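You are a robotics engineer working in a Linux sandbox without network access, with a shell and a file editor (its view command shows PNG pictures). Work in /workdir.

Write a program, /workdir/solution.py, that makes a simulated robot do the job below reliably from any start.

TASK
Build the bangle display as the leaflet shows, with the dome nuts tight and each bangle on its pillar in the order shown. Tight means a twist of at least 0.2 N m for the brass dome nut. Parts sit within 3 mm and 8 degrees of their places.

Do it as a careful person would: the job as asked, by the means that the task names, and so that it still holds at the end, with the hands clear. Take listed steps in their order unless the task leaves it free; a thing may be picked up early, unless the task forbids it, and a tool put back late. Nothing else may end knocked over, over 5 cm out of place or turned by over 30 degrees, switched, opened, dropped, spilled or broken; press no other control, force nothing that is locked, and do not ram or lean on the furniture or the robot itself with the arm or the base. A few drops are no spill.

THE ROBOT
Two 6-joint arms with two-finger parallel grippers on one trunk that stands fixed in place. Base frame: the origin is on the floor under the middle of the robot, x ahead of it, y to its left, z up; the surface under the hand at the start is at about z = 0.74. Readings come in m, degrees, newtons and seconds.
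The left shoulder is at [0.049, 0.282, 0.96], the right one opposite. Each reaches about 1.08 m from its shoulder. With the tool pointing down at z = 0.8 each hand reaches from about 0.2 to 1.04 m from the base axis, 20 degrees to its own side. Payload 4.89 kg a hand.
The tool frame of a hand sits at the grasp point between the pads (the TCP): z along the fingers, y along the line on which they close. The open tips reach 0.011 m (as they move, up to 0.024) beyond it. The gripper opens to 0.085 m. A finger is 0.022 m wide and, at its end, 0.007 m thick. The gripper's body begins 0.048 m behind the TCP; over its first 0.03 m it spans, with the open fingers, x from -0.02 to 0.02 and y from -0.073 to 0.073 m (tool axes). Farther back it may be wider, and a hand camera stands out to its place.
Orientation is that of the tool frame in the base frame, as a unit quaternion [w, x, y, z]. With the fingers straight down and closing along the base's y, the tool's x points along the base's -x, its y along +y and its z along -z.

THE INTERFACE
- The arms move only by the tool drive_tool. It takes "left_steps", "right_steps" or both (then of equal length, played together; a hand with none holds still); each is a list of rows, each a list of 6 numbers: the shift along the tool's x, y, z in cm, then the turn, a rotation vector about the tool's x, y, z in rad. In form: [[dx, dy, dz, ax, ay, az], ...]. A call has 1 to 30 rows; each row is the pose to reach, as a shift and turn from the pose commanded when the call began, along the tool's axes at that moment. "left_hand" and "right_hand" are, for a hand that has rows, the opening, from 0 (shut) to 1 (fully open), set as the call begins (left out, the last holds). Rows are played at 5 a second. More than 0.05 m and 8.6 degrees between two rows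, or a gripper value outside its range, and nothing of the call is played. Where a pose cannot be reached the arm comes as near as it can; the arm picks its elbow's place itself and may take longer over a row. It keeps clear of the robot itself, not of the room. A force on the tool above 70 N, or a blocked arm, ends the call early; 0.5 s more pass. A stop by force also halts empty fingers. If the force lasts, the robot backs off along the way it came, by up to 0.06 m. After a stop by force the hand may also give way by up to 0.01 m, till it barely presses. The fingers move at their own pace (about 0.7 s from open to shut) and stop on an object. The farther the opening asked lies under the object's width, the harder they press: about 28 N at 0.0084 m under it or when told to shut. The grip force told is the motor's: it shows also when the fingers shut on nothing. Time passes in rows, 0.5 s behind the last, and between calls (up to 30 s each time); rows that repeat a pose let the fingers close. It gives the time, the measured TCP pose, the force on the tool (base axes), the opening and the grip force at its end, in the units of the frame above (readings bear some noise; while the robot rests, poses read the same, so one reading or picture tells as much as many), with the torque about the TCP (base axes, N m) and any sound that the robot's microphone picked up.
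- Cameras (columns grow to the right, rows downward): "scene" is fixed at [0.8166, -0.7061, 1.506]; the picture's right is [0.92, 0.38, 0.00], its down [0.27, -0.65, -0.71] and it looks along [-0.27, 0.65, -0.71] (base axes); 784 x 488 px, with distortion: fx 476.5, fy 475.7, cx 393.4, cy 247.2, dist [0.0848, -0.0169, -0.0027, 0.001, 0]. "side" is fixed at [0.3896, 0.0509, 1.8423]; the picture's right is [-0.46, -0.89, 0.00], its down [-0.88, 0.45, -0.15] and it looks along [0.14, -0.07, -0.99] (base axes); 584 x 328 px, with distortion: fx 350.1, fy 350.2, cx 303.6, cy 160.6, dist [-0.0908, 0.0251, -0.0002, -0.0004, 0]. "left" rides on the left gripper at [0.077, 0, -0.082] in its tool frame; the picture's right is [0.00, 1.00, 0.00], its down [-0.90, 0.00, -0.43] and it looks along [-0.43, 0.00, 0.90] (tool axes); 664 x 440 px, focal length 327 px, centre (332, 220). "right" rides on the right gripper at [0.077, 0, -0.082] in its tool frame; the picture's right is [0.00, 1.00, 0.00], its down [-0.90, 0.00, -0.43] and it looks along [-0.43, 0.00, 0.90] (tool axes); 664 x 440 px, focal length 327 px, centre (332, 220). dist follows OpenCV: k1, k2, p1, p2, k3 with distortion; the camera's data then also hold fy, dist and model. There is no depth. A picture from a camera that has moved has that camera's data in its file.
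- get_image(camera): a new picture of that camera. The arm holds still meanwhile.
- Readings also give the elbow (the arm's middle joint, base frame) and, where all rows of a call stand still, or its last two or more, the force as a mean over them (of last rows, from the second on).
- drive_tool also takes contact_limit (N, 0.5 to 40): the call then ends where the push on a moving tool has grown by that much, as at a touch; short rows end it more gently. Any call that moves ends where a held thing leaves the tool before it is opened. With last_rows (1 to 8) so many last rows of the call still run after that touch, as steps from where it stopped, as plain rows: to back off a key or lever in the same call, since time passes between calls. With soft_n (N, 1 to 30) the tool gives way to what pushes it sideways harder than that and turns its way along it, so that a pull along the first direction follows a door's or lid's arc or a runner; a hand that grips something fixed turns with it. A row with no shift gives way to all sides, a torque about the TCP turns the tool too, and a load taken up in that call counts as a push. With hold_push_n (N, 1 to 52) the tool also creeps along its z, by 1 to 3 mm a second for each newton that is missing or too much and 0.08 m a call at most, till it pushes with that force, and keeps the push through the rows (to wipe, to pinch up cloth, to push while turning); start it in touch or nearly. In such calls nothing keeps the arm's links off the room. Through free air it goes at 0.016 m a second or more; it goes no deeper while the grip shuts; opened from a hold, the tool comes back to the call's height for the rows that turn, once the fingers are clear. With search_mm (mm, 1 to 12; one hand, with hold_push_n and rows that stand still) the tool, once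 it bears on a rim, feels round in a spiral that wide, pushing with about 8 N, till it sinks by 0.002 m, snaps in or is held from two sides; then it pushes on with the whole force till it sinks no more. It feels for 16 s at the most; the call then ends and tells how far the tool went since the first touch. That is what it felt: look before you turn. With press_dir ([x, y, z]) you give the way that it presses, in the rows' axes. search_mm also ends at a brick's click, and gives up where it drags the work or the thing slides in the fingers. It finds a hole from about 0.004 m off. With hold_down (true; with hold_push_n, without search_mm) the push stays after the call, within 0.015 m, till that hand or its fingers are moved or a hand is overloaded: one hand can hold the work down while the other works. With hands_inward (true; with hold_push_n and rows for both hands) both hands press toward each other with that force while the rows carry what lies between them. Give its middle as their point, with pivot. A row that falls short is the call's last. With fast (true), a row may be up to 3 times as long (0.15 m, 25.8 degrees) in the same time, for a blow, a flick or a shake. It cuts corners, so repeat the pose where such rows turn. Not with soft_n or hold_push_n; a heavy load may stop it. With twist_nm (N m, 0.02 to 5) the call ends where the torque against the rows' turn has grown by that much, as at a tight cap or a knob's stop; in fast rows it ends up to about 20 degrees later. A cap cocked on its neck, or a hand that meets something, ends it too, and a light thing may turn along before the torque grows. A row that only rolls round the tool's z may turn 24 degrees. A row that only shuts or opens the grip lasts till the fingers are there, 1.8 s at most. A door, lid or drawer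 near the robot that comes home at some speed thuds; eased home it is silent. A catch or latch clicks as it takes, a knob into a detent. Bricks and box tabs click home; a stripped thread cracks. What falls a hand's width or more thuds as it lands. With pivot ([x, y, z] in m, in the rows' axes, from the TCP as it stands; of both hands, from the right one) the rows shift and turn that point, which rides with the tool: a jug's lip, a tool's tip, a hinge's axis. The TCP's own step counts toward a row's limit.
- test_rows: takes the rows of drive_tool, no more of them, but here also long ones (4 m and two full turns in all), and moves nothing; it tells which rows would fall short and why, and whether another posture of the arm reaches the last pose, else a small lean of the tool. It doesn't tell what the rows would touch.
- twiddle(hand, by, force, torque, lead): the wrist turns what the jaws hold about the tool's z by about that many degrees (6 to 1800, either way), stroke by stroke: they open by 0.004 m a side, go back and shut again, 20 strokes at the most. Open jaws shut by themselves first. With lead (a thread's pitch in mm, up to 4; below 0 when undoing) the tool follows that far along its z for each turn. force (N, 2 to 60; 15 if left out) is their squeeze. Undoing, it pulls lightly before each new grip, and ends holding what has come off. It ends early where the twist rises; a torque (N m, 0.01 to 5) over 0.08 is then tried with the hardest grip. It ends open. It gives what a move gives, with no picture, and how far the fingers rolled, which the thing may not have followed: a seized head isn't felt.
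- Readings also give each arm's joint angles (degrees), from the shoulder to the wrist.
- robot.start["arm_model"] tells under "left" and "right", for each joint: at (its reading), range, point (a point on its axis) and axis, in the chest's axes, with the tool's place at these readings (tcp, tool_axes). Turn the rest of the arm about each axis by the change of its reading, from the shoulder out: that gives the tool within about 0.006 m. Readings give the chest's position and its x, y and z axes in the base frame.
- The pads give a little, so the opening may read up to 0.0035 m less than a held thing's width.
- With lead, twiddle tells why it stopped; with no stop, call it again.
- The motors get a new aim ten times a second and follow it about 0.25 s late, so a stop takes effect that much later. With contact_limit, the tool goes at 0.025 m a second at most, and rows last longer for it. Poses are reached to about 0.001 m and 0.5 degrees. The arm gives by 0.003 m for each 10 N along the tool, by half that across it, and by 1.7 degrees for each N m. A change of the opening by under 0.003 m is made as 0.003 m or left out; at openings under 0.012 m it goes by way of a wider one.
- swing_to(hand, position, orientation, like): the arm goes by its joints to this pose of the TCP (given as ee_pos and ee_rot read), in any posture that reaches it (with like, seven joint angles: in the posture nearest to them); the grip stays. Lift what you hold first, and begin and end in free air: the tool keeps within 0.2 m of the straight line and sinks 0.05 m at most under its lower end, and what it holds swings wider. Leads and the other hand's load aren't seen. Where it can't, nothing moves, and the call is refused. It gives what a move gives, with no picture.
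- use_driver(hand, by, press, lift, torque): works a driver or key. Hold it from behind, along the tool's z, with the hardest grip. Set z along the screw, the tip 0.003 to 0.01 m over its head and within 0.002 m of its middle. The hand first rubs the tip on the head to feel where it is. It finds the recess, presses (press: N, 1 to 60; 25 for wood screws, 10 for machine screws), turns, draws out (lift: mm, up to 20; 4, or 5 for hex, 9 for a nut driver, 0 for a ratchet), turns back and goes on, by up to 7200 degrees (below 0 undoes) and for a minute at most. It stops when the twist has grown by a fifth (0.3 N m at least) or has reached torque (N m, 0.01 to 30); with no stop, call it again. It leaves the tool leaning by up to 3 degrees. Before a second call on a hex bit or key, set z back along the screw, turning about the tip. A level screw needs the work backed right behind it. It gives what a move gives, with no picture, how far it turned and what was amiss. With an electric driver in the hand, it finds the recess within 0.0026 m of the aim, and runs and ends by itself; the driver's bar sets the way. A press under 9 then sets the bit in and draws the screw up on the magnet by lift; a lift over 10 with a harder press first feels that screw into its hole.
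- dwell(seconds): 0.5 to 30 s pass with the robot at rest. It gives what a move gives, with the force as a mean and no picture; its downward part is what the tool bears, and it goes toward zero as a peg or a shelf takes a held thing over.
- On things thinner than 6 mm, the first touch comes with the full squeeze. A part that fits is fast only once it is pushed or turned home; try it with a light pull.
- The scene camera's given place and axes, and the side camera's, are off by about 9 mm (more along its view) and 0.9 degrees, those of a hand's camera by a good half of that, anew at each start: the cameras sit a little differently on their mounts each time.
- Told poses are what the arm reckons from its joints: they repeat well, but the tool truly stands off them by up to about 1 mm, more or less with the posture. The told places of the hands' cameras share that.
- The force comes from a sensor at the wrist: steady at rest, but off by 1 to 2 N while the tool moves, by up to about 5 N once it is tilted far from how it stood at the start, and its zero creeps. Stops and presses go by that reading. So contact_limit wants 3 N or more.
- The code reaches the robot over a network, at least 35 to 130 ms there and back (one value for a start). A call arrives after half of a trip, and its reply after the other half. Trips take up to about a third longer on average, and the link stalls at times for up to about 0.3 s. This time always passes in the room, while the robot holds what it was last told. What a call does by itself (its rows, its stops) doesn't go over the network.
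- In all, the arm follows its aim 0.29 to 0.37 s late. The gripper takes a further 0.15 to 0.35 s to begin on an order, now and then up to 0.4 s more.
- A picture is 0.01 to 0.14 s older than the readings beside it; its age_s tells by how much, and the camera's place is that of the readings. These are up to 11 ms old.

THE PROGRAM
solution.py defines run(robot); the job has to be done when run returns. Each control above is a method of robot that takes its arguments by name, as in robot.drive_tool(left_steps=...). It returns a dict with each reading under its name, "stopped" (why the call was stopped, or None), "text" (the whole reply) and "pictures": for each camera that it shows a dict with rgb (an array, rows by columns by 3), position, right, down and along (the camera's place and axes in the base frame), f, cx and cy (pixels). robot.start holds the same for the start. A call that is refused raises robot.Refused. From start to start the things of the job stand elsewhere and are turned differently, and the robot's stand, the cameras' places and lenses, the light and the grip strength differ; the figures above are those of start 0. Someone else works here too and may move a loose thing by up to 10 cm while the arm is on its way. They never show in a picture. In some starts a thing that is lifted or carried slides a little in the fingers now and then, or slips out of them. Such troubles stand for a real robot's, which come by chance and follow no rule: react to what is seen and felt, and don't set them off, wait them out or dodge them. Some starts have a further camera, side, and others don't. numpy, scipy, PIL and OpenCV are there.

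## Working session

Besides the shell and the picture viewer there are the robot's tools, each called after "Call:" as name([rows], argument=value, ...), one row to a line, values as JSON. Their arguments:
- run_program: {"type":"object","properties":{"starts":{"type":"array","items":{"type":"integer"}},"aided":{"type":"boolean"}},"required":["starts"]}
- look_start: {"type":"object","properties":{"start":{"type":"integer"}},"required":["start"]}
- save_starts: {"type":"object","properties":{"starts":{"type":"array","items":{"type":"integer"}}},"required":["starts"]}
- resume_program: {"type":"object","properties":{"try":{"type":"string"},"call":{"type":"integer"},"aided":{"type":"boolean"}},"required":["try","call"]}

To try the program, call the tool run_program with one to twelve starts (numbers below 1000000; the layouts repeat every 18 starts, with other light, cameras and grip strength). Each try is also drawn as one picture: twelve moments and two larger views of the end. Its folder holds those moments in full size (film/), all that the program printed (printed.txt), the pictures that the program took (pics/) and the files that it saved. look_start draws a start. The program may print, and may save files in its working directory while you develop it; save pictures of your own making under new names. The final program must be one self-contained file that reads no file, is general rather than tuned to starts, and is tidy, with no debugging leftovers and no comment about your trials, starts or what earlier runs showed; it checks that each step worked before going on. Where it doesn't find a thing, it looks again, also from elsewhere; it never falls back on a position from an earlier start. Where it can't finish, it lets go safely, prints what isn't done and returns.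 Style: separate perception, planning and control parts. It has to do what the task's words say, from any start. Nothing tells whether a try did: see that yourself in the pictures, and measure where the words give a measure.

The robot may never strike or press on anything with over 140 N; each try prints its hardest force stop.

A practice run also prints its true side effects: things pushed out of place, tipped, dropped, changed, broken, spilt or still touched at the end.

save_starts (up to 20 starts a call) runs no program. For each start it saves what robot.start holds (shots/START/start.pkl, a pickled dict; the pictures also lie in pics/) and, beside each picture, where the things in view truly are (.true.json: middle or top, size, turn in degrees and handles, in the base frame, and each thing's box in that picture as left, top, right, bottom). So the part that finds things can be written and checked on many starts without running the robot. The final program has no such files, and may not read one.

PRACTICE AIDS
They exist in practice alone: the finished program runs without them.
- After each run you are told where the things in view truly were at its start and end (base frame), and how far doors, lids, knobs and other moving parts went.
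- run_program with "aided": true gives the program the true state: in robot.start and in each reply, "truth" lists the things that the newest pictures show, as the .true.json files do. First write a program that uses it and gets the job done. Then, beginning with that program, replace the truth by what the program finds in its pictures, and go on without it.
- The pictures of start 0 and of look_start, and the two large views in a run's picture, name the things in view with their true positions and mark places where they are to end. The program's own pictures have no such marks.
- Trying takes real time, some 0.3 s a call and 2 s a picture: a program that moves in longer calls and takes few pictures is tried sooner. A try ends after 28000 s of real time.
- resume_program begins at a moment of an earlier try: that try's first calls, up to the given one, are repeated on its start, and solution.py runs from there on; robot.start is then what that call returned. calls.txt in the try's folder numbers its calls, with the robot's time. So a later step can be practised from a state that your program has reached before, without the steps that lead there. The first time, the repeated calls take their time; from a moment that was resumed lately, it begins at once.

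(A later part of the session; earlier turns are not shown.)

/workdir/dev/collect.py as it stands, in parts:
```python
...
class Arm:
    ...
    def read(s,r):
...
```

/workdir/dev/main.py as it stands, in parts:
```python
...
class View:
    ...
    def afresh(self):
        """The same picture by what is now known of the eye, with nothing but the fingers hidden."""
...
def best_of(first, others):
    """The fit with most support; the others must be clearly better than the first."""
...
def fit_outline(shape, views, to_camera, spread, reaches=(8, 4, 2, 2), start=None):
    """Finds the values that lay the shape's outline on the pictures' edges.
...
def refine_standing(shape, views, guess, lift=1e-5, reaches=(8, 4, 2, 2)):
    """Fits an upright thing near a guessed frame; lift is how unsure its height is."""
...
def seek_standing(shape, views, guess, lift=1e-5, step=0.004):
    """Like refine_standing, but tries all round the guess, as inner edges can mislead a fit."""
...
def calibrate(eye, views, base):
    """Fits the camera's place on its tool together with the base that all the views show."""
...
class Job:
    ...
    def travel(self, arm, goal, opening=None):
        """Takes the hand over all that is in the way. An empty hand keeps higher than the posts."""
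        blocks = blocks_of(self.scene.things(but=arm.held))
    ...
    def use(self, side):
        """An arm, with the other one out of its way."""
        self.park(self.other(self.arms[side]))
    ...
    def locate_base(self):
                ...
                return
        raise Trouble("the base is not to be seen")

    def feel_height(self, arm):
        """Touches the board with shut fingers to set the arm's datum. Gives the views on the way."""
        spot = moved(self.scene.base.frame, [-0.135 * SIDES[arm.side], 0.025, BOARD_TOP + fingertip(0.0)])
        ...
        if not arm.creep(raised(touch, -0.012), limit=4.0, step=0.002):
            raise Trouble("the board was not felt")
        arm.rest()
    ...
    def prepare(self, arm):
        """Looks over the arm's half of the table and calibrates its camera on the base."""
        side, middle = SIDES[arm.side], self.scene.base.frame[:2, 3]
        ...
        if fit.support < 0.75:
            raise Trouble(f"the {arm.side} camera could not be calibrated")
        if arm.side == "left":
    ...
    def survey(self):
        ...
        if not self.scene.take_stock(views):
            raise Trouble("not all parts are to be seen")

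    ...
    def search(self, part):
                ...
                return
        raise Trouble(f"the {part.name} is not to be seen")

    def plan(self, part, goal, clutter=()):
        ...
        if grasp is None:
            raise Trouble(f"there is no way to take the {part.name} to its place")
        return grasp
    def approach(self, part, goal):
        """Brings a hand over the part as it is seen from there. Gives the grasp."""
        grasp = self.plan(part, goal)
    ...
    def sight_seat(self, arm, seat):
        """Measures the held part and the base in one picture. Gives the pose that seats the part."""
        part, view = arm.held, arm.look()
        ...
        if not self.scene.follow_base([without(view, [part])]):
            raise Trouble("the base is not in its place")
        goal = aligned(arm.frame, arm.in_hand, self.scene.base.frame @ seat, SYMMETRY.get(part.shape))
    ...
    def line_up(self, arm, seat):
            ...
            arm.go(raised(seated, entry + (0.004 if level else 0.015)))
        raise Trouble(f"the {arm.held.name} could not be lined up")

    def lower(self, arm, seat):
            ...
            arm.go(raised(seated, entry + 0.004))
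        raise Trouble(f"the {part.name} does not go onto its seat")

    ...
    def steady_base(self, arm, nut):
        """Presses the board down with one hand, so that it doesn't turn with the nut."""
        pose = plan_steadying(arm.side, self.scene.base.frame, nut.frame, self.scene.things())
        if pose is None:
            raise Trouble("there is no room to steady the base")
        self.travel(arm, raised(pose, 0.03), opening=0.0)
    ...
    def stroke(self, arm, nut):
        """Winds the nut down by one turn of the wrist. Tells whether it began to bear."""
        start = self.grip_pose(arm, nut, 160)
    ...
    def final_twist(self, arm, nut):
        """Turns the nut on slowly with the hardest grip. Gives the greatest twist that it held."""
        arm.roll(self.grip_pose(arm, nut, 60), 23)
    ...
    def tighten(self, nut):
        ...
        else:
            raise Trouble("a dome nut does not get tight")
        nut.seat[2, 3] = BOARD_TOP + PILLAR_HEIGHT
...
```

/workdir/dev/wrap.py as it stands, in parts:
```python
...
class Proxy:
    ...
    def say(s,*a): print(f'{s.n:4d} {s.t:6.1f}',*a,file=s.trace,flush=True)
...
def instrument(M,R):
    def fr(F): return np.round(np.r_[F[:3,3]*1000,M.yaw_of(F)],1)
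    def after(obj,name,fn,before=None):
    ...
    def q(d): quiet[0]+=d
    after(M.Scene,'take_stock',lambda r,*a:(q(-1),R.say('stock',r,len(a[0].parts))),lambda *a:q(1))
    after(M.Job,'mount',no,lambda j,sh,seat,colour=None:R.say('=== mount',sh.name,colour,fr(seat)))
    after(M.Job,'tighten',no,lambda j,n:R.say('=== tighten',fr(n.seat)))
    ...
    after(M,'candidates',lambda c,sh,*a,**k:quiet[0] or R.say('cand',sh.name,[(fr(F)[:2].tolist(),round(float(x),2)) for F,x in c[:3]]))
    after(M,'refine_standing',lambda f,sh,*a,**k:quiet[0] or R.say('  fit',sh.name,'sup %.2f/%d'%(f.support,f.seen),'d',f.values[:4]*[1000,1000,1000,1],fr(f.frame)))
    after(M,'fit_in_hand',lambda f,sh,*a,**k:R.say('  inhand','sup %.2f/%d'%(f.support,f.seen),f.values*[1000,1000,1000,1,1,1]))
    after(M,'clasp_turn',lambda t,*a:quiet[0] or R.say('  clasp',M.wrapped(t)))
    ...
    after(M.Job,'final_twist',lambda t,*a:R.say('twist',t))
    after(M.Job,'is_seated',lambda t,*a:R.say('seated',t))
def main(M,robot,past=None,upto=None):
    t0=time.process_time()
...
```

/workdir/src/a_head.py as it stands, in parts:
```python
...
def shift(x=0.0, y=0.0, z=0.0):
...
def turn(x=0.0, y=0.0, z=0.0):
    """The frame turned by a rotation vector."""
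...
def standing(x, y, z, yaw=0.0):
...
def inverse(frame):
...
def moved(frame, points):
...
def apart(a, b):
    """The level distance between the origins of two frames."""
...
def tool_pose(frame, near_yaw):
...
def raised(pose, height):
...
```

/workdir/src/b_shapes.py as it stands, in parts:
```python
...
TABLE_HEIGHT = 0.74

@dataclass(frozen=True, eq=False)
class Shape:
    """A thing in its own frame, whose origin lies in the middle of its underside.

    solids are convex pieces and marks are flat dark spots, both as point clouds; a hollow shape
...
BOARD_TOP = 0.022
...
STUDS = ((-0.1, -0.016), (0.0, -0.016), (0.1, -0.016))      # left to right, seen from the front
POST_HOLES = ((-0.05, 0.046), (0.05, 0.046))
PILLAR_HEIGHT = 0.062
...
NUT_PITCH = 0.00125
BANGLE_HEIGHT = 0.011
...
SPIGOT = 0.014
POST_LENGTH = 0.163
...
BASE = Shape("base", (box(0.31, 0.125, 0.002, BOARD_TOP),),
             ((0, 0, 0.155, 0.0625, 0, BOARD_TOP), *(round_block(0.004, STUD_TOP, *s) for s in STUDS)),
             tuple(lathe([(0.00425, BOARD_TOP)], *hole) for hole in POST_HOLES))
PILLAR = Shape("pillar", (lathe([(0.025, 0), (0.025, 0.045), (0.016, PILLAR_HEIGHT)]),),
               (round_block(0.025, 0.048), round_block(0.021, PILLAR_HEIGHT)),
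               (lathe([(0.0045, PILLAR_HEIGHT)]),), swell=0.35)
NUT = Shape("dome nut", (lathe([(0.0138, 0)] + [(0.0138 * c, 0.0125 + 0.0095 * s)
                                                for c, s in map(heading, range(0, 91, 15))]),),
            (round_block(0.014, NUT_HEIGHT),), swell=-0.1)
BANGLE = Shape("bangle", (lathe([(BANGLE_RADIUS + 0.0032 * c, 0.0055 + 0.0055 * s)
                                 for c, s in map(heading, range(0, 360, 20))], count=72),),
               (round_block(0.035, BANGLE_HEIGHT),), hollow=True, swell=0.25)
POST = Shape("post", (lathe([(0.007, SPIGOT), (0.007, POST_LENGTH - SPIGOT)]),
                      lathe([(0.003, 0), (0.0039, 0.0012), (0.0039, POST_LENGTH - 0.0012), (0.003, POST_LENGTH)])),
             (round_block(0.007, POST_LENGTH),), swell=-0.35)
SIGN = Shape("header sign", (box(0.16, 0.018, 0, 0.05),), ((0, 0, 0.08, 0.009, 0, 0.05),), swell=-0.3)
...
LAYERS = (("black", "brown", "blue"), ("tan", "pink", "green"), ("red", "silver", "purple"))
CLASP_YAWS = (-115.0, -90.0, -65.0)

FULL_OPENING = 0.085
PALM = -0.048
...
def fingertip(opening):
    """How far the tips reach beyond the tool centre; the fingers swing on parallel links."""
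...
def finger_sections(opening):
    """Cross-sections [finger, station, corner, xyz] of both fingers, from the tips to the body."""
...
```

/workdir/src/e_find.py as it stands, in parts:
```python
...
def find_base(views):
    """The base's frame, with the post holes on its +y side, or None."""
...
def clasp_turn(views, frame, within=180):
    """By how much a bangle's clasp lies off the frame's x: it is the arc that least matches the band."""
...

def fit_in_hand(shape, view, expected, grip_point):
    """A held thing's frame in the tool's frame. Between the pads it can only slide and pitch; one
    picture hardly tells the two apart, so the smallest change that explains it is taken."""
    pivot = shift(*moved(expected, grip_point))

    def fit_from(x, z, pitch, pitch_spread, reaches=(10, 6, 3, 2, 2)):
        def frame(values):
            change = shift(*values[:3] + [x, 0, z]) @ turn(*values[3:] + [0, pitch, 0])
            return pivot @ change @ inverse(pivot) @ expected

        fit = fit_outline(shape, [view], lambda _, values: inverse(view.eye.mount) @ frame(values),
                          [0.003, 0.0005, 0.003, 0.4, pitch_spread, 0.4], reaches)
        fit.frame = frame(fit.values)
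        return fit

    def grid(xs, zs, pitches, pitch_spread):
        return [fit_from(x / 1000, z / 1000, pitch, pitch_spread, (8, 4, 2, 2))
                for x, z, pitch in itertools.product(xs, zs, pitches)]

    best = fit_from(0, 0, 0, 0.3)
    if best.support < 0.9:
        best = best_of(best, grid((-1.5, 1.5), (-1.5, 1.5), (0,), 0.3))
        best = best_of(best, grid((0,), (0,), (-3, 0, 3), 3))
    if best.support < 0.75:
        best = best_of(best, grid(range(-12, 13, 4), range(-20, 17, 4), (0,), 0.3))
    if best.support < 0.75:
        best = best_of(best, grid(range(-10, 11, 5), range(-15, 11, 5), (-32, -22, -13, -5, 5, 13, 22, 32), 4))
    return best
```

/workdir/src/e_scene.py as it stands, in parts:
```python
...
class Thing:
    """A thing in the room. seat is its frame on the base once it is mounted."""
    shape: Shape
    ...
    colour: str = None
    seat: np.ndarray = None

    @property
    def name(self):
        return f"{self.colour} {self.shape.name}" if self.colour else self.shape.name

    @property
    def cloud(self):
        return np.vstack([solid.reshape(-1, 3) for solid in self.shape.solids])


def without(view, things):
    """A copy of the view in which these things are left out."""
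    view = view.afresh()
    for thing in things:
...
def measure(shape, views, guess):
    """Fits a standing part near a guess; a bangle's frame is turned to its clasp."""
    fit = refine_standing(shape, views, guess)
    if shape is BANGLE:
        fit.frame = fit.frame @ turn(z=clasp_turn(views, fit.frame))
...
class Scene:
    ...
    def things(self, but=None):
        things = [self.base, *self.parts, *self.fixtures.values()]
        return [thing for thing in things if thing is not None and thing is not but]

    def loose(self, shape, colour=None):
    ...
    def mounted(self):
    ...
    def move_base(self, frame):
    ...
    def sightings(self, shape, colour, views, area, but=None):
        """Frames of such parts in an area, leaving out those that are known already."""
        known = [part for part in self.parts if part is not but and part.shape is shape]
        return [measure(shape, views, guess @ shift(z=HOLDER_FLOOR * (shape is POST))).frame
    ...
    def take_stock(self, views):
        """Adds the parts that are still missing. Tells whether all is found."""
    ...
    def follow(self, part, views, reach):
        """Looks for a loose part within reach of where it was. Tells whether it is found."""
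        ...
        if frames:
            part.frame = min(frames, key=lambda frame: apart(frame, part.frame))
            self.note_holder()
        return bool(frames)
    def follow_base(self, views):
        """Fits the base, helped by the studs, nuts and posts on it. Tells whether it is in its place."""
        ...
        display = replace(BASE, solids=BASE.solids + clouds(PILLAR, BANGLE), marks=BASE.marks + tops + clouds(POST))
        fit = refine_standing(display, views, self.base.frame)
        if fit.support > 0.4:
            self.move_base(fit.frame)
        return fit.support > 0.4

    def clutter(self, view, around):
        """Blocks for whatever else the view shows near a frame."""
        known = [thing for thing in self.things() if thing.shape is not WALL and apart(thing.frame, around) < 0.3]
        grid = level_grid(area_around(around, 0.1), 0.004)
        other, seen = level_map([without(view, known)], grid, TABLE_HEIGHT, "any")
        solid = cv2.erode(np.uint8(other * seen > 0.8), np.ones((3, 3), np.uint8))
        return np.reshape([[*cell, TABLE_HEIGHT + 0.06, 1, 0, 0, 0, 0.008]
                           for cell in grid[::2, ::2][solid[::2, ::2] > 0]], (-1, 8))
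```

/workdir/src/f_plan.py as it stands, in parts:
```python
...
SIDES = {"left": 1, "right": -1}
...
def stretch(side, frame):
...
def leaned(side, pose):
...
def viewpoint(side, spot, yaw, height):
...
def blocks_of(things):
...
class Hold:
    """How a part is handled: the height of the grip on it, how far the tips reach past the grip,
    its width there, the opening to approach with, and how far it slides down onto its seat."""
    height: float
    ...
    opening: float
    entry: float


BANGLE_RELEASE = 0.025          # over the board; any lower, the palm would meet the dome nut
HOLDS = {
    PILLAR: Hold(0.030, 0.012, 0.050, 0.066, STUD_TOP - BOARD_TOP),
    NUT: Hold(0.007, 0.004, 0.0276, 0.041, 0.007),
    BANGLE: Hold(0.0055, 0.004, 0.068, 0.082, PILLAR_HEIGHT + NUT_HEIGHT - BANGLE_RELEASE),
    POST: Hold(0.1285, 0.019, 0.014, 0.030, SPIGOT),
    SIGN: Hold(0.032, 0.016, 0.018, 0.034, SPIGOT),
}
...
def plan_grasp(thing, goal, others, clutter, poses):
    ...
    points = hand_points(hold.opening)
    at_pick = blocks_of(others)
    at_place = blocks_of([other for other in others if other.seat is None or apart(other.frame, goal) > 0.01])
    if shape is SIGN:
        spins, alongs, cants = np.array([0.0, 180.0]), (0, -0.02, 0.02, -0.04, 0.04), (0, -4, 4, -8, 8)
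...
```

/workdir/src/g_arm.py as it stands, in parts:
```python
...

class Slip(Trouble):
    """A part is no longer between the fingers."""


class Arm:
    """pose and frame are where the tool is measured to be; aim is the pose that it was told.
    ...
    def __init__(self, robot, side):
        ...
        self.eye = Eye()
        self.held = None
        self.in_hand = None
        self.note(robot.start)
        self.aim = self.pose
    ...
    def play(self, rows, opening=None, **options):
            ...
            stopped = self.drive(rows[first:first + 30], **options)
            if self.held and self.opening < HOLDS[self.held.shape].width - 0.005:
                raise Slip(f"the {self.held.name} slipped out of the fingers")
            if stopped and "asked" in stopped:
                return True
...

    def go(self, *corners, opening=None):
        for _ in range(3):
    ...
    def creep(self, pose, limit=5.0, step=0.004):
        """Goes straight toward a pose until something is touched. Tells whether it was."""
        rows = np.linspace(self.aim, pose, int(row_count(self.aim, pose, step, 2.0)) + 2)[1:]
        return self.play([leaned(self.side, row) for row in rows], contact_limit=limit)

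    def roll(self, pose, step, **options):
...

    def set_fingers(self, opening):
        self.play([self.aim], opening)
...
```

```bash
cd /workdir && python3 - <<'F'
def sub(p,*pairs):
    s=open(p).read()
    for a,b in pairs:
        assert s.count(a)==1,(p,a,s.count(a)); s=s.replace(a,b)
    open(p,'w').write(s)
s=open('src/e_find.py').read()
s=s[:s.index('def fit_in_hand')]+'''def fit_in_hand(shape, view, expected, grip_point):
    """A held thing's frame in the tool's frame. Between the pads it can only slide and pitch; one
    picture hardly tells the two apart, so the smallest change that explains it is taken."""
    def fit_from(start, x, z, pitch, pitch_spread):
        pivot = shift(*moved(start, grip_point))

        def frame(values):
            change = shift(*values[:3] + [x, 0, z]) @ turn(*values[3:] + [0, pitch, 0])
            return pivot @ change @ inverse(pivot) @ start

        fit = fit_outline(shape, [view], lambda _, values: inverse(view.eye.mount) @ frame(values),
                          [0.003, 0.0005, 0.003, 0.4, pitch_spread, 0.4])
        fit.frame = frame(fit.values)
        return fit

    def grid(start, xs_mm, zs_mm, pitches=(0,), pitch_spread=0.3):
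        return [fit_from(start, x / 1000, z / 1000, pitch, pitch_spread)
                for x, z, pitch in itertools.product(xs_mm, zs_mm, pitches)]

    best = fit_from(expected, 0, 0, 0, 0.3)
    if best.support < 0.9:
        best = best_of(best, grid(expected, [0], [0], (-3, 0, 3), 3))
    if best.support < 0.7:
        best = best_of(best, grid(expected, range(-12, 13, 4), range(-20, 17, 4)))
    if best.support < 0.7:
        best = best_of(best, grid(expected, range(-10, 11, 5), range(-15, 11, 5), range(-32, 33, 8), 4))
    if best.support < 0.9:
        best = best_of(best, grid(best.frame, (-3, 0, 3), (-1.5, 1.5)))
    return best


'''
open('src/e_find.py','w').write(s)

sub('src/e_scene.py',
('''    """A thing in the room. seat is its frame on the base once it is mounted."""''','''    """A thing in the room. seat is its frame on the base once it is mounted. A lost thing's frame
    only tells where to begin looking for it."""'''),
('''    seat: np.ndarray = None
''','''    seat: np.ndarray = None
    lost: bool = False
'''),
('''    fit = refine_standing(shape, views, guess)
    if shape is BANGLE:''','''    fit = seek_standing(shape, views, guess)
    if shape is BANGLE:'''),
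('if thing is not None and thing is not but]','if thing is not None and thing is not but and not thing.lost]'),
('''known = [part for part in self.parts if part is not but and part.shape is shape]''','''known = [thing for thing in self.things(but) if thing.shape is shape]'''),
('''            part.frame = min(frames, key=lambda frame: apart(frame, part.frame))
''','''            part.frame, part.lost = min(frames, key=lambda frame: apart(frame, part.frame)), False
'''),
('''        fit = refine_standing(display, views, self.base.frame)
        if fit.support > 0.4:
            self.move_base(fit.frame)
        return fit.support > 0.4
''','''        fit = refine_standing(display, views, self.base.frame)
        if fit.support < 0.7:
            fit = seek_standing(display, views, fit.frame, step=0.007)
        if fit.support > 0.55:
            self.move_base(fit.frame)
        return fit.support > 0.55

    def under(self, frame):
        """The mounted parts on the same stud or hole as a frame."""
        return [part for part in self.mounted() if apart(part.frame, frame) < 0.01]

    def seat_fit(self, part, seat, views):
        """Fits a part at a seat on the base; the fit's values are its offset from there."""
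        goal = self.base.frame @ seat
        if part.shape is BANGLE:
            views = [without(view, [p for p in self.under(goal) if p.shape is not BANGLE]) for view in views]
        fit = refine_standing(part.shape, views, goal, lift=0.001)
        if part.shape is BANGLE:
            fit.values[3] = clasp_turn(views, fit.frame, 30)
        return fit
'''))

sub('src/f_plan.py',
('''    its width there, the opening to approach with, and how far it slides down onto its seat."""''','''    its width there, the opening to approach with, how far it slides down onto its seat, and the
    last part of that way, which it also slides by itself."""'''),
('''    entry: float
''','''    entry: float
    slack: float
'''),
('STUD_TOP - BOARD_TOP),','STUD_TOP - BOARD_TOP, 0.015),'),
('0.041, 0.007),','0.041, 0.007, 0.0035),'),
('- BANGLE_RELEASE),','- BANGLE_RELEASE, 0.018),'),
('0.030, SPIGOT),','0.030, SPIGOT, 0.006),'),
('0.034, SPIGOT),','0.034, SPIGOT, 0.004),'),
('''@dataclass
class Grasp:
    side: str
''','''def blocks_beside(things, goal):
    """The blocks of all things but those onto which a part is put at its goal."""
    return blocks_of([thing for thing in things if thing.seat is None or apart(thing.frame, goal) > 0.01])


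@dataclass
class Grasp:
    """The arm, its poses at both ends of the way, and the part's frame in the tool's frame."""
    side: str
'''),
('''    at_pick = blocks_of(others)
    at_place = blocks_of([other for other in others if other.seat is None or apart(other.frame, goal) > 0.01])
''','''    at_pick, at_place = blocks_of(others), blocks_beside(others, goal)
'''))

sub('src/g_arm.py',
('''class Slip(Trouble):
    """A part is no longer between the fingers."""


''',''),
('''        self.held = None
        self.in_hand = None
''','''        self.held = self.in_hand = self.taken_at = None
'''),
('''            if self.held and self.opening < HOLDS[self.held.shape].width - 0.005:
                raise Slip(f"the {self.held.name} slipped out of the fingers")
''','''            if self.held:
                self.check_load(stopped)
'''),
('''    def go(self''','''    def check_load(self, stopped):
        if "left the tool" in (stopped or "") or self.opening < HOLDS[self.held.shape].width - 0.005:
            part, self.held = self.held, None
            part.frame, part.lost = self.frame @ self.in_hand, True
            raise Trouble(f"the {part.name} slipped out of the fingers")

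    def go(self'''),
('''        rows = np.linspace(self.aim, pose, int(row_count(self.aim, pose, step, 2.0)) + 2)[1:]
        return self.play([leaned(self.side, row) for row in rows], contact_limit=limit)
''','''        count = min(int(row_count(self.aim, pose, step, 2.0)) + 1, 30)
        rows = [leaned(self.side, row) for row in np.linspace(self.aim, pose, count + 1)[1:]]
        return self.play(rows, contact_limit=limit)
'''),
('''    def set_fingers(''','''    def rise(self, height):
        self.go(raised(self.aim, height))

    def set_fingers('''))
F
cat > src/h_job.py <<'F'
# =====================================================================================
# Control: the steps of the job
# =====================================================================================

SYMMETRY = {BANGLE: 360.0, SIGN: 180.0}
NUT_RISE = 0.007                # over its pillar, where the thread begins
HOVER = 0.025
# Where to try, along and across the pads, when a part lands on the rim of its seat.
NUDGES = 0.001 * np.array([(0, 0), (0, 0), (1, 0), (-1, 0), (0, 1), (0, -1), (2, 0), (-2, 0),
                           (1.3, 1.3), (-1.3, -1.3), (1.3, -1.3), (-1.3, 1.3), (3, 0), (-3, 0)])


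def parking(side):
    return np.array([0.42, 0.58 * SIDES[side], 1.08, 0, 0, 0])


class Job:
    def __init__(self, robot):
        self.arms = {side: Arm(robot, side) for side in SIDES}
        self.scene = Scene()

    # ---- moving about

    def travel(self, arm, goal, opening=None):
        """Takes the hand over all that is in the way. An empty hand keeps higher than the posts."""
        blocks = blocks_of(self.scene.things(but=arm.held))
        if row_count(arm.aim * [1, 1, 0, 1, 1, 1], goal * [1, 1, 0, 1, 1, 1], 0.03, 45) < 1:
            margin, lowest = 0.004, 0.0
        else:
            margin, lowest = (0.02, TABLE_HEIGHT + 0.08) if arm.held else (0.03, TABLE_HEIGHT + 0.19)
        arm.go(*route(arm.side, arm.aim, goal, arm.points(opening), blocks, margin, lowest), opening=opening)

    def park(self, arm):
        if np.linalg.norm(arm.pose[:3] - parking(arm.side)[:3]) > 0.02:
            self.travel(arm, parking(arm.side))

    def other(self, arm):
        return next(other for other in self.arms.values() if other is not arm)

    def use(self, side):
        """An arm, with the other one out of its way."""
        self.park(self.other(self.arms[side]))
        return self.arms[side]

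    def nearer_arm(self, spot):
        return self.use("left" if spot[1] > 0 else "right")

    def view_of(self, arm, spot, yaw=0.0, height=0.42):
        self.travel(arm, viewpoint(arm.side, spot, yaw, height), FULL_OPENING)
        return arm.look()

    def persist(self, step, *arguments, tries=3):
        """Tries a step until it works, freeing the hands after each failure."""
        for _ in range(tries - 1):
            try:
                return step(*arguments)
            except Trouble as trouble:
                print(f"Trying again: {trouble}.")
                self.free_hands()
        return step(*arguments)

    def free_hands(self):
        for arm in self.arms.values():
            if arm.held:
                self.put_back(arm)
            elif arm.pose[2] < TABLE_HEIGHT + 0.2:
                arm.rise(0.05)

    # ---- getting to know the table

    def locate_base(self):
        for spot in ((0.62, 0.1), (0.62, -0.15), (0.8, -0.1), (0.8, 0.15), (0.5, 0.3), (0.5, -0.3)):
            frame = find_base([self.view_of(self.nearer_arm(spot), spot)])
            if frame is not None:
                self.scene.base = self.scene.base or Thing(BASE, frame)
                self.scene.base.lost = False
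                self.scene.move_base(frame)
                return
        raise Trouble("the base is not to be seen")

    def feel_height(self, arm):
        """Touches the board with shut fingers to set the arm's datum. Gives the views on the way."""
        spot = moved(self.scene.base.frame, [-0.135 * SIDES[arm.side], 0.025, BOARD_TOP + fingertip(0.0)])
        touch = leaned(arm.side, [*spot, 0, 0, 0])
        self.travel(arm, raised(touch, 0.19), opening=0.0)
        views = [arm.look()]
        arm.go(raised(touch, 0.1))
        if arm.creep(raised(touch, 0.014), step=0.005):
            raise Trouble("something is in the way over the board")
        views.append(arm.look())
        if not arm.creep(raised(touch, -0.012), limit=4.0, step=0.002):
            raise Trouble("the board was not felt")
        arm.rest()
        lowest = moved(arm.frame, finger_sections(0.0))[..., 2].min() + 0.0003 * max(arm.force[2], 0)
        arm.move_datum([0, 0, TABLE_HEIGHT + BOARD_TOP - lowest])
        arm.go(raised(touch, 0.19))
        return views

    def prepare(self, arm):
        """Looks over the arm's half of the table and calibrates its camera on the base."""
        side, middle = SIDES[arm.side], self.scene.base.frame[:2, 3]
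        views = [self.view_of(arm, middle + offset)
                 for offset in ((-0.07, 0.24 * side), (0.17, 0.24 * side), (0.17, 0.04 * side))]
        views += [self.view_of(arm, middle, yaw * side, 0.34) for yaw in (90, 0, -90, -150)]
        views += self.feel_height(arm)
        fit = calibrate(arm.eye, views, self.scene.base.frame)
        if fit.support < 0.8:
            raise Trouble(f"the {arm.side} camera could not be calibrated")
        offset = self.scene.base.frame[:3, 3] - fit.frame[:3, 3]
        if arm.side == "left":
            self.scene.move_base(fit.frame)
        elif np.linalg.norm(offset) < 0.006:
            arm.move_datum(offset)
        else:
            raise Trouble("the hands do not see the base in the same place")
        return [view.afresh() for view in views]

    def survey(self):
        self.scene = Scene()
        self.locate_base()
        views = [view for side in SIDES for view in self.prepare(self.use(side))]
        for yaw in (70, -70, 130, None):
            if self.scene.take_stock(views) or yaw is None:
                break
            for offset in itertools.product((-0.12, 0.15), (0.3, -0.3)):
                spot = self.scene.base.frame[:2, 3] + offset
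                views.append(self.view_of(self.nearer_arm(spot), spot, yaw * np.sign(offset[1])))
        if yaw is None and not self.scene.take_stock(views):
            raise Trouble("not all parts are to be seen")

    # ---- taking a part

    def search(self, part):
        """Looks for a lost part from several sides, farther and farther off."""
        spot = part.frame[:2, 3]
        arm = self.nearer_arm(spot)
        views = [self.view_of(arm, spot, 0, 0.36)]
        for yaw, reach in ((80, 0.15), (-80, 0.3)):
            views.append(self.view_of(arm, spot, yaw, 0.36))
            if self.scene.follow(part, views, reach):
                return
        raise Trouble(f"the {part.name} is not to be seen")

    def plan(self, part, goal, clutter=()):
        poses = {side: arm.pose for side, arm in self.arms.items()}
        grasp = plan_grasp(part, goal, self.scene.things(but=part), clutter, poses)
        if grasp is None:
            raise Trouble(f"there is no way to take the {part.name} to its place")
        return grasp

    def approach(self, part, goal):
        """Brings a hand over the part as it is seen from there. Gives the grasp."""
        if part.lost:
            self.search(part)
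        grasp = self.plan(part, goal)
        for leeway in (25, 60, 360, 360):
            arm = self.use(grasp.side)
            self.travel(arm, raised(grasp.pick, LOOK_RISE), HOLDS[part.shape].opening)
            view = arm.look()
            if not self.scene.follow(part, [view], 0.03):
                part.lost = True
                break
            before, grasp = grasp, self.plan(part, goal, self.scene.clutter(view, part.frame))
            if grasp.side == arm.side and row_count(before.pick, grasp.pick, 0.015, leeway) < 1:
                self.travel(arm, raised(grasp.pick, LOOK_RISE))
                return grasp
        raise Trouble(f"the {part.name} is not where it was")

    def take(self, part, goal):
        """Grips a part so that it can be brought to its goal. Gives the grasp."""
        grasp = self.approach(part, goal)
        arm, hold = self.arms[grasp.side], HOLDS[part.shape]
        if arm.creep(grasp.pick):
            raise Trouble(f"the fingers met something on the way to the {part.name}")
        fit = seek_standing(part.shape, [arm.look()], part.frame)
        if fit.support < 0.45 or apart(fit.frame, part.frame) > 0.007:
            raise Trouble(f"the {part.name} is not between the fingers")
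        if apart(fit.frame, part.frame) > 0.0007:
            arm.play([arm.aim + np.r_[fit.frame[:3, 3] - part.frame[:3, 3], 0, 0, 0]])
        part.frame = fit.frame
        arm.set_fingers(max(hold.width - 0.009, 0))
        if abs(arm.opening - hold.width) > 0.003:
            arm.set_fingers(hold.opening)
            raise Trouble(f"the fingers did not close well on the {part.name}")
        arm.held, arm.in_hand, arm.taken_at = part, grasp.in_hand, (arm.frame, arm.pose[3], part.frame)
        return grasp

    def let_go(self, arm):
        part, arm.held = arm.held, None
        part.frame = arm.frame @ arm.in_hand
        arm.set_fingers(HOLDS[part.shape].opening)
        arm.rise(LOOK_RISE)

    def put_back(self, arm):
        """Sets the held part down where it was taken."""
        part, (tool, yaw, home) = arm.held, arm.taken_at
        pose = tool_pose(aligned(tool, arm.in_hand, home, None), yaw)
        try:
            self.travel(arm, raised(pose, 0.04))
            arm.creep(raised(pose, -0.004), step=0.001)
        except Trouble as trouble:
            print(f"While putting the {part.name} back: {trouble}.")
        if arm.held:
            self.let_go(arm)
        part.lost = True

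    # ---- putting a part on the base

    def sight_load(self, arm):
        """Measures the held part in a new picture. Gives the rest of that picture."""
        part, view = arm.held, arm.look()
        behind = [other for other in self.scene.under(arm.frame @ arm.in_hand)
                  if other.frame[2, 3] > (arm.frame @ arm.in_hand)[2, 3]]
        fit = fit_in_hand(part.shape, without(view, behind), arm.in_hand, [0, 0, HOLDS[part.shape].height])
        if fit.support < 0.55:
            raise Trouble(f"the {part.name} is not to be made out in the hand")
        arm.in_hand = fit.frame
        if part.shape is BANGLE:
            arm.in_hand = arm.in_hand @ turn(z=clasp_turn([view], view.tool @ arm.in_hand, 16))
        part.frame = view.tool @ arm.in_hand
        return without(view, [part])

    def sight_seat(self, arm, seat):
        """Measures the held part and the base in one picture. Gives the pose that seats the part."""
        part, hold = arm.held, HOLDS[arm.held.shape]
        if not self.scene.follow_base([self.sight_load(arm)]):
            self.scene.base.lost = True
            raise Trouble("the base is not in its place")
        goal = self.scene.base.frame @ seat
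        frame = aligned(arm.frame, arm.in_hand, goal, SYMMETRY.get(part.shape))
        if clearance(moved(frame, hand_points(hold.opening)), blocks_beside(self.scene.things(but=part), goal)) < 0.001:
            raise Trouble(f"the {part.name} has slid too far in the fingers")
        return tool_pose(frame, arm.pose[3])

    def line_up(self, arm, seat):
        """Brings the held part upright just over its seat; a post stays beside its black hole."""
        shape = arm.held.shape
        for _ in range(5):
            hover = raised(self.sight_seat(arm, seat), HOLDS[shape].entry + 0.005)
            hover[:3] += 0.013 * arm.frame[:3, 1] * (shape is POST)
            if row_count(arm.pose, hover, 0.003, 1.5) < 1:
                return
            if row_count(arm.pose, np.r_[hover[:2], arm.pose[2], hover[3:]], 0.015, 4.0) > 1:
                arm.go(raised(arm.aim, max(hover[2] + 0.015 - arm.aim[2], 0)), raised(hover, 0.015))
            elif arm.creep(hover):
                arm.rise(0.01)
        raise Trouble(f"the {arm.held.name} could not be lined up")

    def lower(self, arm, seat):
        """Lowers the held part onto its seat, trying all round if it lands on the rim."""
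        part, hold = arm.held, HOLDS[arm.held.shape]
        for nudge in NUDGES:
            self.line_up(arm, seat)
            target = (self.scene.base.frame @ seat)[:3, 3]
            arm.centre(arm.in_hand[:3, 3], target + arm.frame[:3, :2] @ nudge + [0, 0, hold.entry + 0.003])
            arm.creep(raised(arm.aim, -hold.entry - 0.007), step=0.001)
            self.sight_load(arm)
            gap = part.frame[2, 3] - target[2]
            if gap < hold.slack:
                return
            arm.rise(max(hold.entry + 0.005 - gap, 0.005))
        raise Trouble(f"the {part.name} does not go onto its seat")

    def check_seat(self, part, seat, view):
        fit = self.scene.seat_fit(part, seat, [view])
        if fit.support < 0.45:
            part.lost = True
            raise Trouble(f"the {part.name} is not on its seat")

    def mount(self, part, seat):
        """Takes a loose part to a seat on the base."""
        if self.scene.base.lost:
            self.locate_base()
        release = release_frame(part.shape, seat)
        grasp = self.take(part, self.scene.base.frame @ release)
        arm = self.arms[grasp.side]
        self.travel(arm, raised(grasp.place, HOLDS[part.shape].entry + HOVER))
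        self.lower(arm, release)
        self.let_go(arm)
        self.check_seat(part, seat, arm.look())
        part.seat, part.frame = seat, self.scene.base.frame @ seat

    # ---- tightening a nut

    def steady_base(self, arm, nut):
        """Presses the board down with one hand, so that it doesn't turn with the nut."""
        pose = plan_steadying(arm.side, self.scene.base.frame, nut.frame, self.scene.things())
        if pose is None:
            raise Trouble("there is no room to steady the base")
        self.travel(arm, raised(pose, 0.03), opening=0.0)
        arm.creep(raised(pose, -0.006), limit=4.0, step=0.002)
        if abs(arm.pose[2] - pose[2]) > 0.008:
            raise Trouble("the fingers did not come down on the board")
        down = (arm.frame[:3, :3].T @ [0, 0, -1]).tolist()
        arm.play([arm.aim] * 8, hold_push_n=16, hold_down=True, press_dir=down)
        if arm.force[2] < 8:
            raise Trouble("the board is not held down")

    def grip_pose(self, arm, nut, winding):
        frame = nut.frame @ grip_frame(NUT, 0, 0)
        return np.r_[frame[:3, 3], stretch(arm.side, frame)[1] + winding, 0, 0]

    def stroke(self, arm, nut):
        """Winds the nut down by one turn of the wrist. Tells whether it began to bear."""
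        start = self.grip_pose(arm, nut, 160)
        arm.roll(start, 23)
        arm.set_fingers(HOLDS[NUT].width - 0.008)
        sink = min(NUT_PITCH * 320 / 360, nut.seat[2, 3] - BOARD_TOP - PILLAR_HEIGHT)
        bears = arm.roll(raised(self.grip_pose(arm, nut, -160), -sink), 23, twist_nm=0.12)
        fall = shift(z=-sink * (start[3] - arm.pose[3]) / 320)
        nut.seat, nut.frame = fall @ nut.seat, fall @ nut.frame
        arm.set_fingers(HOLDS[NUT].opening - 0.004)
        return bears

    def final_twist(self, arm, nut):
        """Turns the nut on slowly with the hardest grip. Gives the greatest twist that it held."""
        arm.roll(self.grip_pose(arm, nut, 60), 23)
        arm.rest()
        unloaded, twists = arm.twist, []
        arm.set_fingers(0.0)
        while len(twists) < 16 and max(twists, default=0) < TIGHT + 0.09:
            arm.roll(arm.aim - [0, 0, 0, 3, 0, 0], 1.6)
            twists.append(arm.twist - unloaded)
        arm.set_fingers(HOLDS[NUT].opening - 0.004)
        return max(twists)

    def tighten(self, nut):
        arm = self.arms[winding_side(self.scene.base.frame, nut.frame)]
        helper = self.other(arm)
        self.park(arm)
        self.steady_base(helper, nut)
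        self.travel(arm, raised(self.grip_pose(arm, nut, 160), 0.04), HOLDS[NUT].opening)
        fit = seek_standing(NUT, [arm.look()], nut.frame)
        if fit.support < 0.5:
            raise Trouble("a dome nut is not on its stud")
        nut.frame = fit.frame
        if arm.creep(self.grip_pose(arm, nut, 160)):
            raise Trouble("the fingers met something on the way to a dome nut")
        for _ in range(12):
            if self.stroke(arm, nut) and self.final_twist(arm, nut) > TIGHT + 0.04:
                break
        else:
            raise Trouble("a dome nut does not get tight")
        nut.seat[2, 3] = BOARD_TOP + PILLAR_HEIGHT
        arm.rise(LOOK_RISE)
        self.park(arm)
        helper.rise(0.04)

    # ---- the leaflet's steps

    def add(self, shape, seat, colour=None):
        """Mounts the leftmost loose part of a kind, as the seats are filled from left to right."""
        part = max(self.scene.loose(shape, colour), key=lambda part: part.frame[1, 3])
        self.persist(self.mount, part, seat, tries=8)

    def tighten_on(self, stud):
        on_stud = self.scene.under(self.scene.base.frame @ shift(*stud))
        self.persist(self.tighten, next(part for part in on_stud if part.shape is NUT))

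    def steps(self):
        """The job as a list of (words, function, arguments), in the leaflet's order."""
        places = list(zip(("left", "middle", "right"), STUDS))
        steps = [("find the parts", self.persist, [self.survey])]
        steps += [(f"set the {place} pillar", self.add, [PILLAR, standing(*stud, BOARD_TOP)])
                  for place, stud in places]
        steps += [(f"set the {place} dome nut", self.add, [NUT, standing(*stud, BOARD_TOP + PILLAR_HEIGHT + NUT_RISE)])
                  for place, stud in places]
        steps += [(f"tighten the {place} dome nut", self.tighten_on, [stud]) for place, stud in places]
        steps += [(f"put on the {colour} bangle", self.add,
                   [BANGLE, standing(*stud, BOARD_TOP + level * BANGLE_HEIGHT, CLASP_YAWS[level]), colour])
                  for level, colours in enumerate(LAYERS) for stud, colour in zip(STUDS, colours)]
        steps += [(f"set the {place} post", self.add, [POST, standing(*hole, BOARD_TOP - SPIGOT)])
                  for place, hole in zip(("left", "right"), POST_HOLES)]
        sign_seat = standing(0, POST_HOLES[0][1], BOARD_TOP + POST_LENGTH - 2 * SPIGOT)
        return steps + [("set the header sign", self.add, [SIGN, sign_seat])]

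    def withdraw(self):
        self.free_hands()
        for arm in sorted(self.arms.values(), key=lambda arm: -arm.pose[2]):
            self.park(arm)


def run(robot):
    job = Job(robot)
    steps = job.steps()
    try:
        while steps:
            _, function, arguments = steps[0]
            function(*arguments)
            steps.pop(0)
    except (Trouble, robot.Refused) as trouble:
        print(f"Stopped: {trouble}. Not done: {', '.join(words for words, _, _ in steps)}.")
    try:
        job.withdraw()
    except (Trouble, robot.Refused) as trouble:
        print(f"The hands could not be parked: {trouble}.")
F
python3 - <<'F'
import re
p='/workdir/src/b_shapes.py'; s=open(p).read()
s=s.replace('''CLASP_YAWS = (-115.0, -90.0, -65.0)
''','''CLASP_YAWS = (-115.0, -90.0, -65.0)
TIGHT = 0.2                     # N m
''')
open(p,'w').write(s)
p='/workdir/dev/wrap.py'; s=open(p).read()
s=s.replace("""after(M.Job,'mount',no,lambda j,sh,seat,colour=None:R.say('=== mount',sh.name,colour,fr(seat)))""","""after(M.Job,'mount',no,lambda j,p,seat:R.say('=== mount',p.name,fr(seat)))
    after(M.Job,'free_hands',no,lambda j:R.say('!! free',sys.exc_info()[1]))""")
s=s.replace("""    after(M,'refine_standing',lambda f,sh,*a,**k:quiet[0] or R.say('  fit',sh.name,'sup %.2f/%d'%(f.support,f.seen),'d',f.values[:4]*[1000,1000,1000,1],fr(f.frame)))
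""","""    def said(f,sh,v,g,*a,**k): quiet[0] or R.say('  fit',sh.name,'sup %.2f/%d'%(f.support,f.seen),'d',np.round((f.frame-g)[:3,3]*1000,1),fr(f.frame))
    after(M,'refine_standing',said)
    after(M,'seek_standing',lambda *a,**k:(q(-1),said(*a,**k)),lambda *a,**k:q(1))
    after(M.Scene,'seat_fit',lambda f,s,p,*a:(q(-1),R.say('  SEAT',p.name,'sup %.2f/%d'%(f.support,f.seen),f.values*[1000,1000,1000,1])),lambda *a:q(1))
""")
s=s.replace("""lambda f,sh,*a,**k:R.say('  inhand','sup %.2f/%d'%(f.support,f.seen),f.values*[1000,1000,1000,1,1,1]))""","""lambda f,sh,v,e,g:R.say('  inhand','sup %.2f/%d'%(f.support,f.seen),np.round(np.r_[(M.moved(f.frame,g)-M.moved(e,g))*1000,np.degrees(M.Rotation.from_matrix((f.frame@M.inverse(e))[:3,:3]).as_rotvec()[1])],1),'z %.1f'%((v.tool@f.frame)[2,3]*1000)))""")
s=s.replace("""    after(M.Job,'is_seated',lambda t,*a:R.say('seated',t))\n""","")
open(p,'w').write(s)
F
dev/mk.sh
```

```text
(no output)
```

```bash
cd /workdir && cat > dev/ed.py <<'F'
def sub(p,*pairs):
    p='/workdir/'+p; s=open(p).read()
    for a,b in pairs:
        assert s.count(a)==1,(p,a,s.count(a)); s=s.replace(a,b)
    open(p,'w').write(s)
F
cd dev && python3 - <<'F'
from ed import sub
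sub('src/h_job.py',
('''            elif arm.pose[2] < TABLE_HEIGHT + 0.2:
                arm.rise(0.05)
''','''            elif arm.pose[2] < TABLE_HEIGHT + 0.2:
                arm.set_fingers(arm.opening + 0.005)
                arm.rise(0.05)
'''),
('''        behind = [other for other in self.scene.under(arm.frame @ arm.in_hand)
                  if other.frame[2, 3] > (arm.frame @ arm.in_hand)[2, 3]]
        fit = fit_in_hand(part.shape, without(view, behind), arm.in_hand, [0, 0, HOLDS[part.shape].height])
''','''        part.frame = view.tool @ arm.in_hand
        within = [other for other in self.scene.under(part.frame) if other.top > part.top]
        fit = fit_in_hand(part.shape, without(view, within), arm.in_hand, [0, 0, HOLDS[part.shape].height])
'''),
('''        for yaw in (70, -70, 130, None):
            if self.scene.take_stock(views) or yaw is None:
                break
            for offset in itertools.product((-0.12, 0.15), (0.3, -0.3)):
                spot = self.scene.base.frame[:2, 3] + offset
                views.append(self.view_of(self.nearer_arm(spot), spot, yaw * np.sign(offset[1])))
        if yaw is None and not self.scene.take_stock(views):
            raise Trouble("not all parts are to be seen")
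''','''        if not self.scene.take_stock(views) and not self.scene.take_stock(views + self.look_around()):
            raise Trouble("not all parts are to be seen")
'''),
('''    def survey(self):
''','''    def look_around(self):
        """Views of the whole table from the sides."""
        middle = self.scene.base.frame[:2, 3]
        return [self.view_of(self.use(side), middle + [x, y * sign], yaw * sign)
                for side, sign in SIDES.items()
                for x, y, yaw in ((-0.15, 0.1, 70), (-0.12, 0.38, 70), (0.15, 0.35, 50), (0.2, 0.05, -50))]

    def survey(self):
'''))
sub('src/e_scene.py',('''

def without(''','''
    @property
    def top(self):
        return moved(self.frame, self.cloud)[:, 2].max()


def without('''))
F
cd .. && dev/mk.sh
```

```text
(no output)
```

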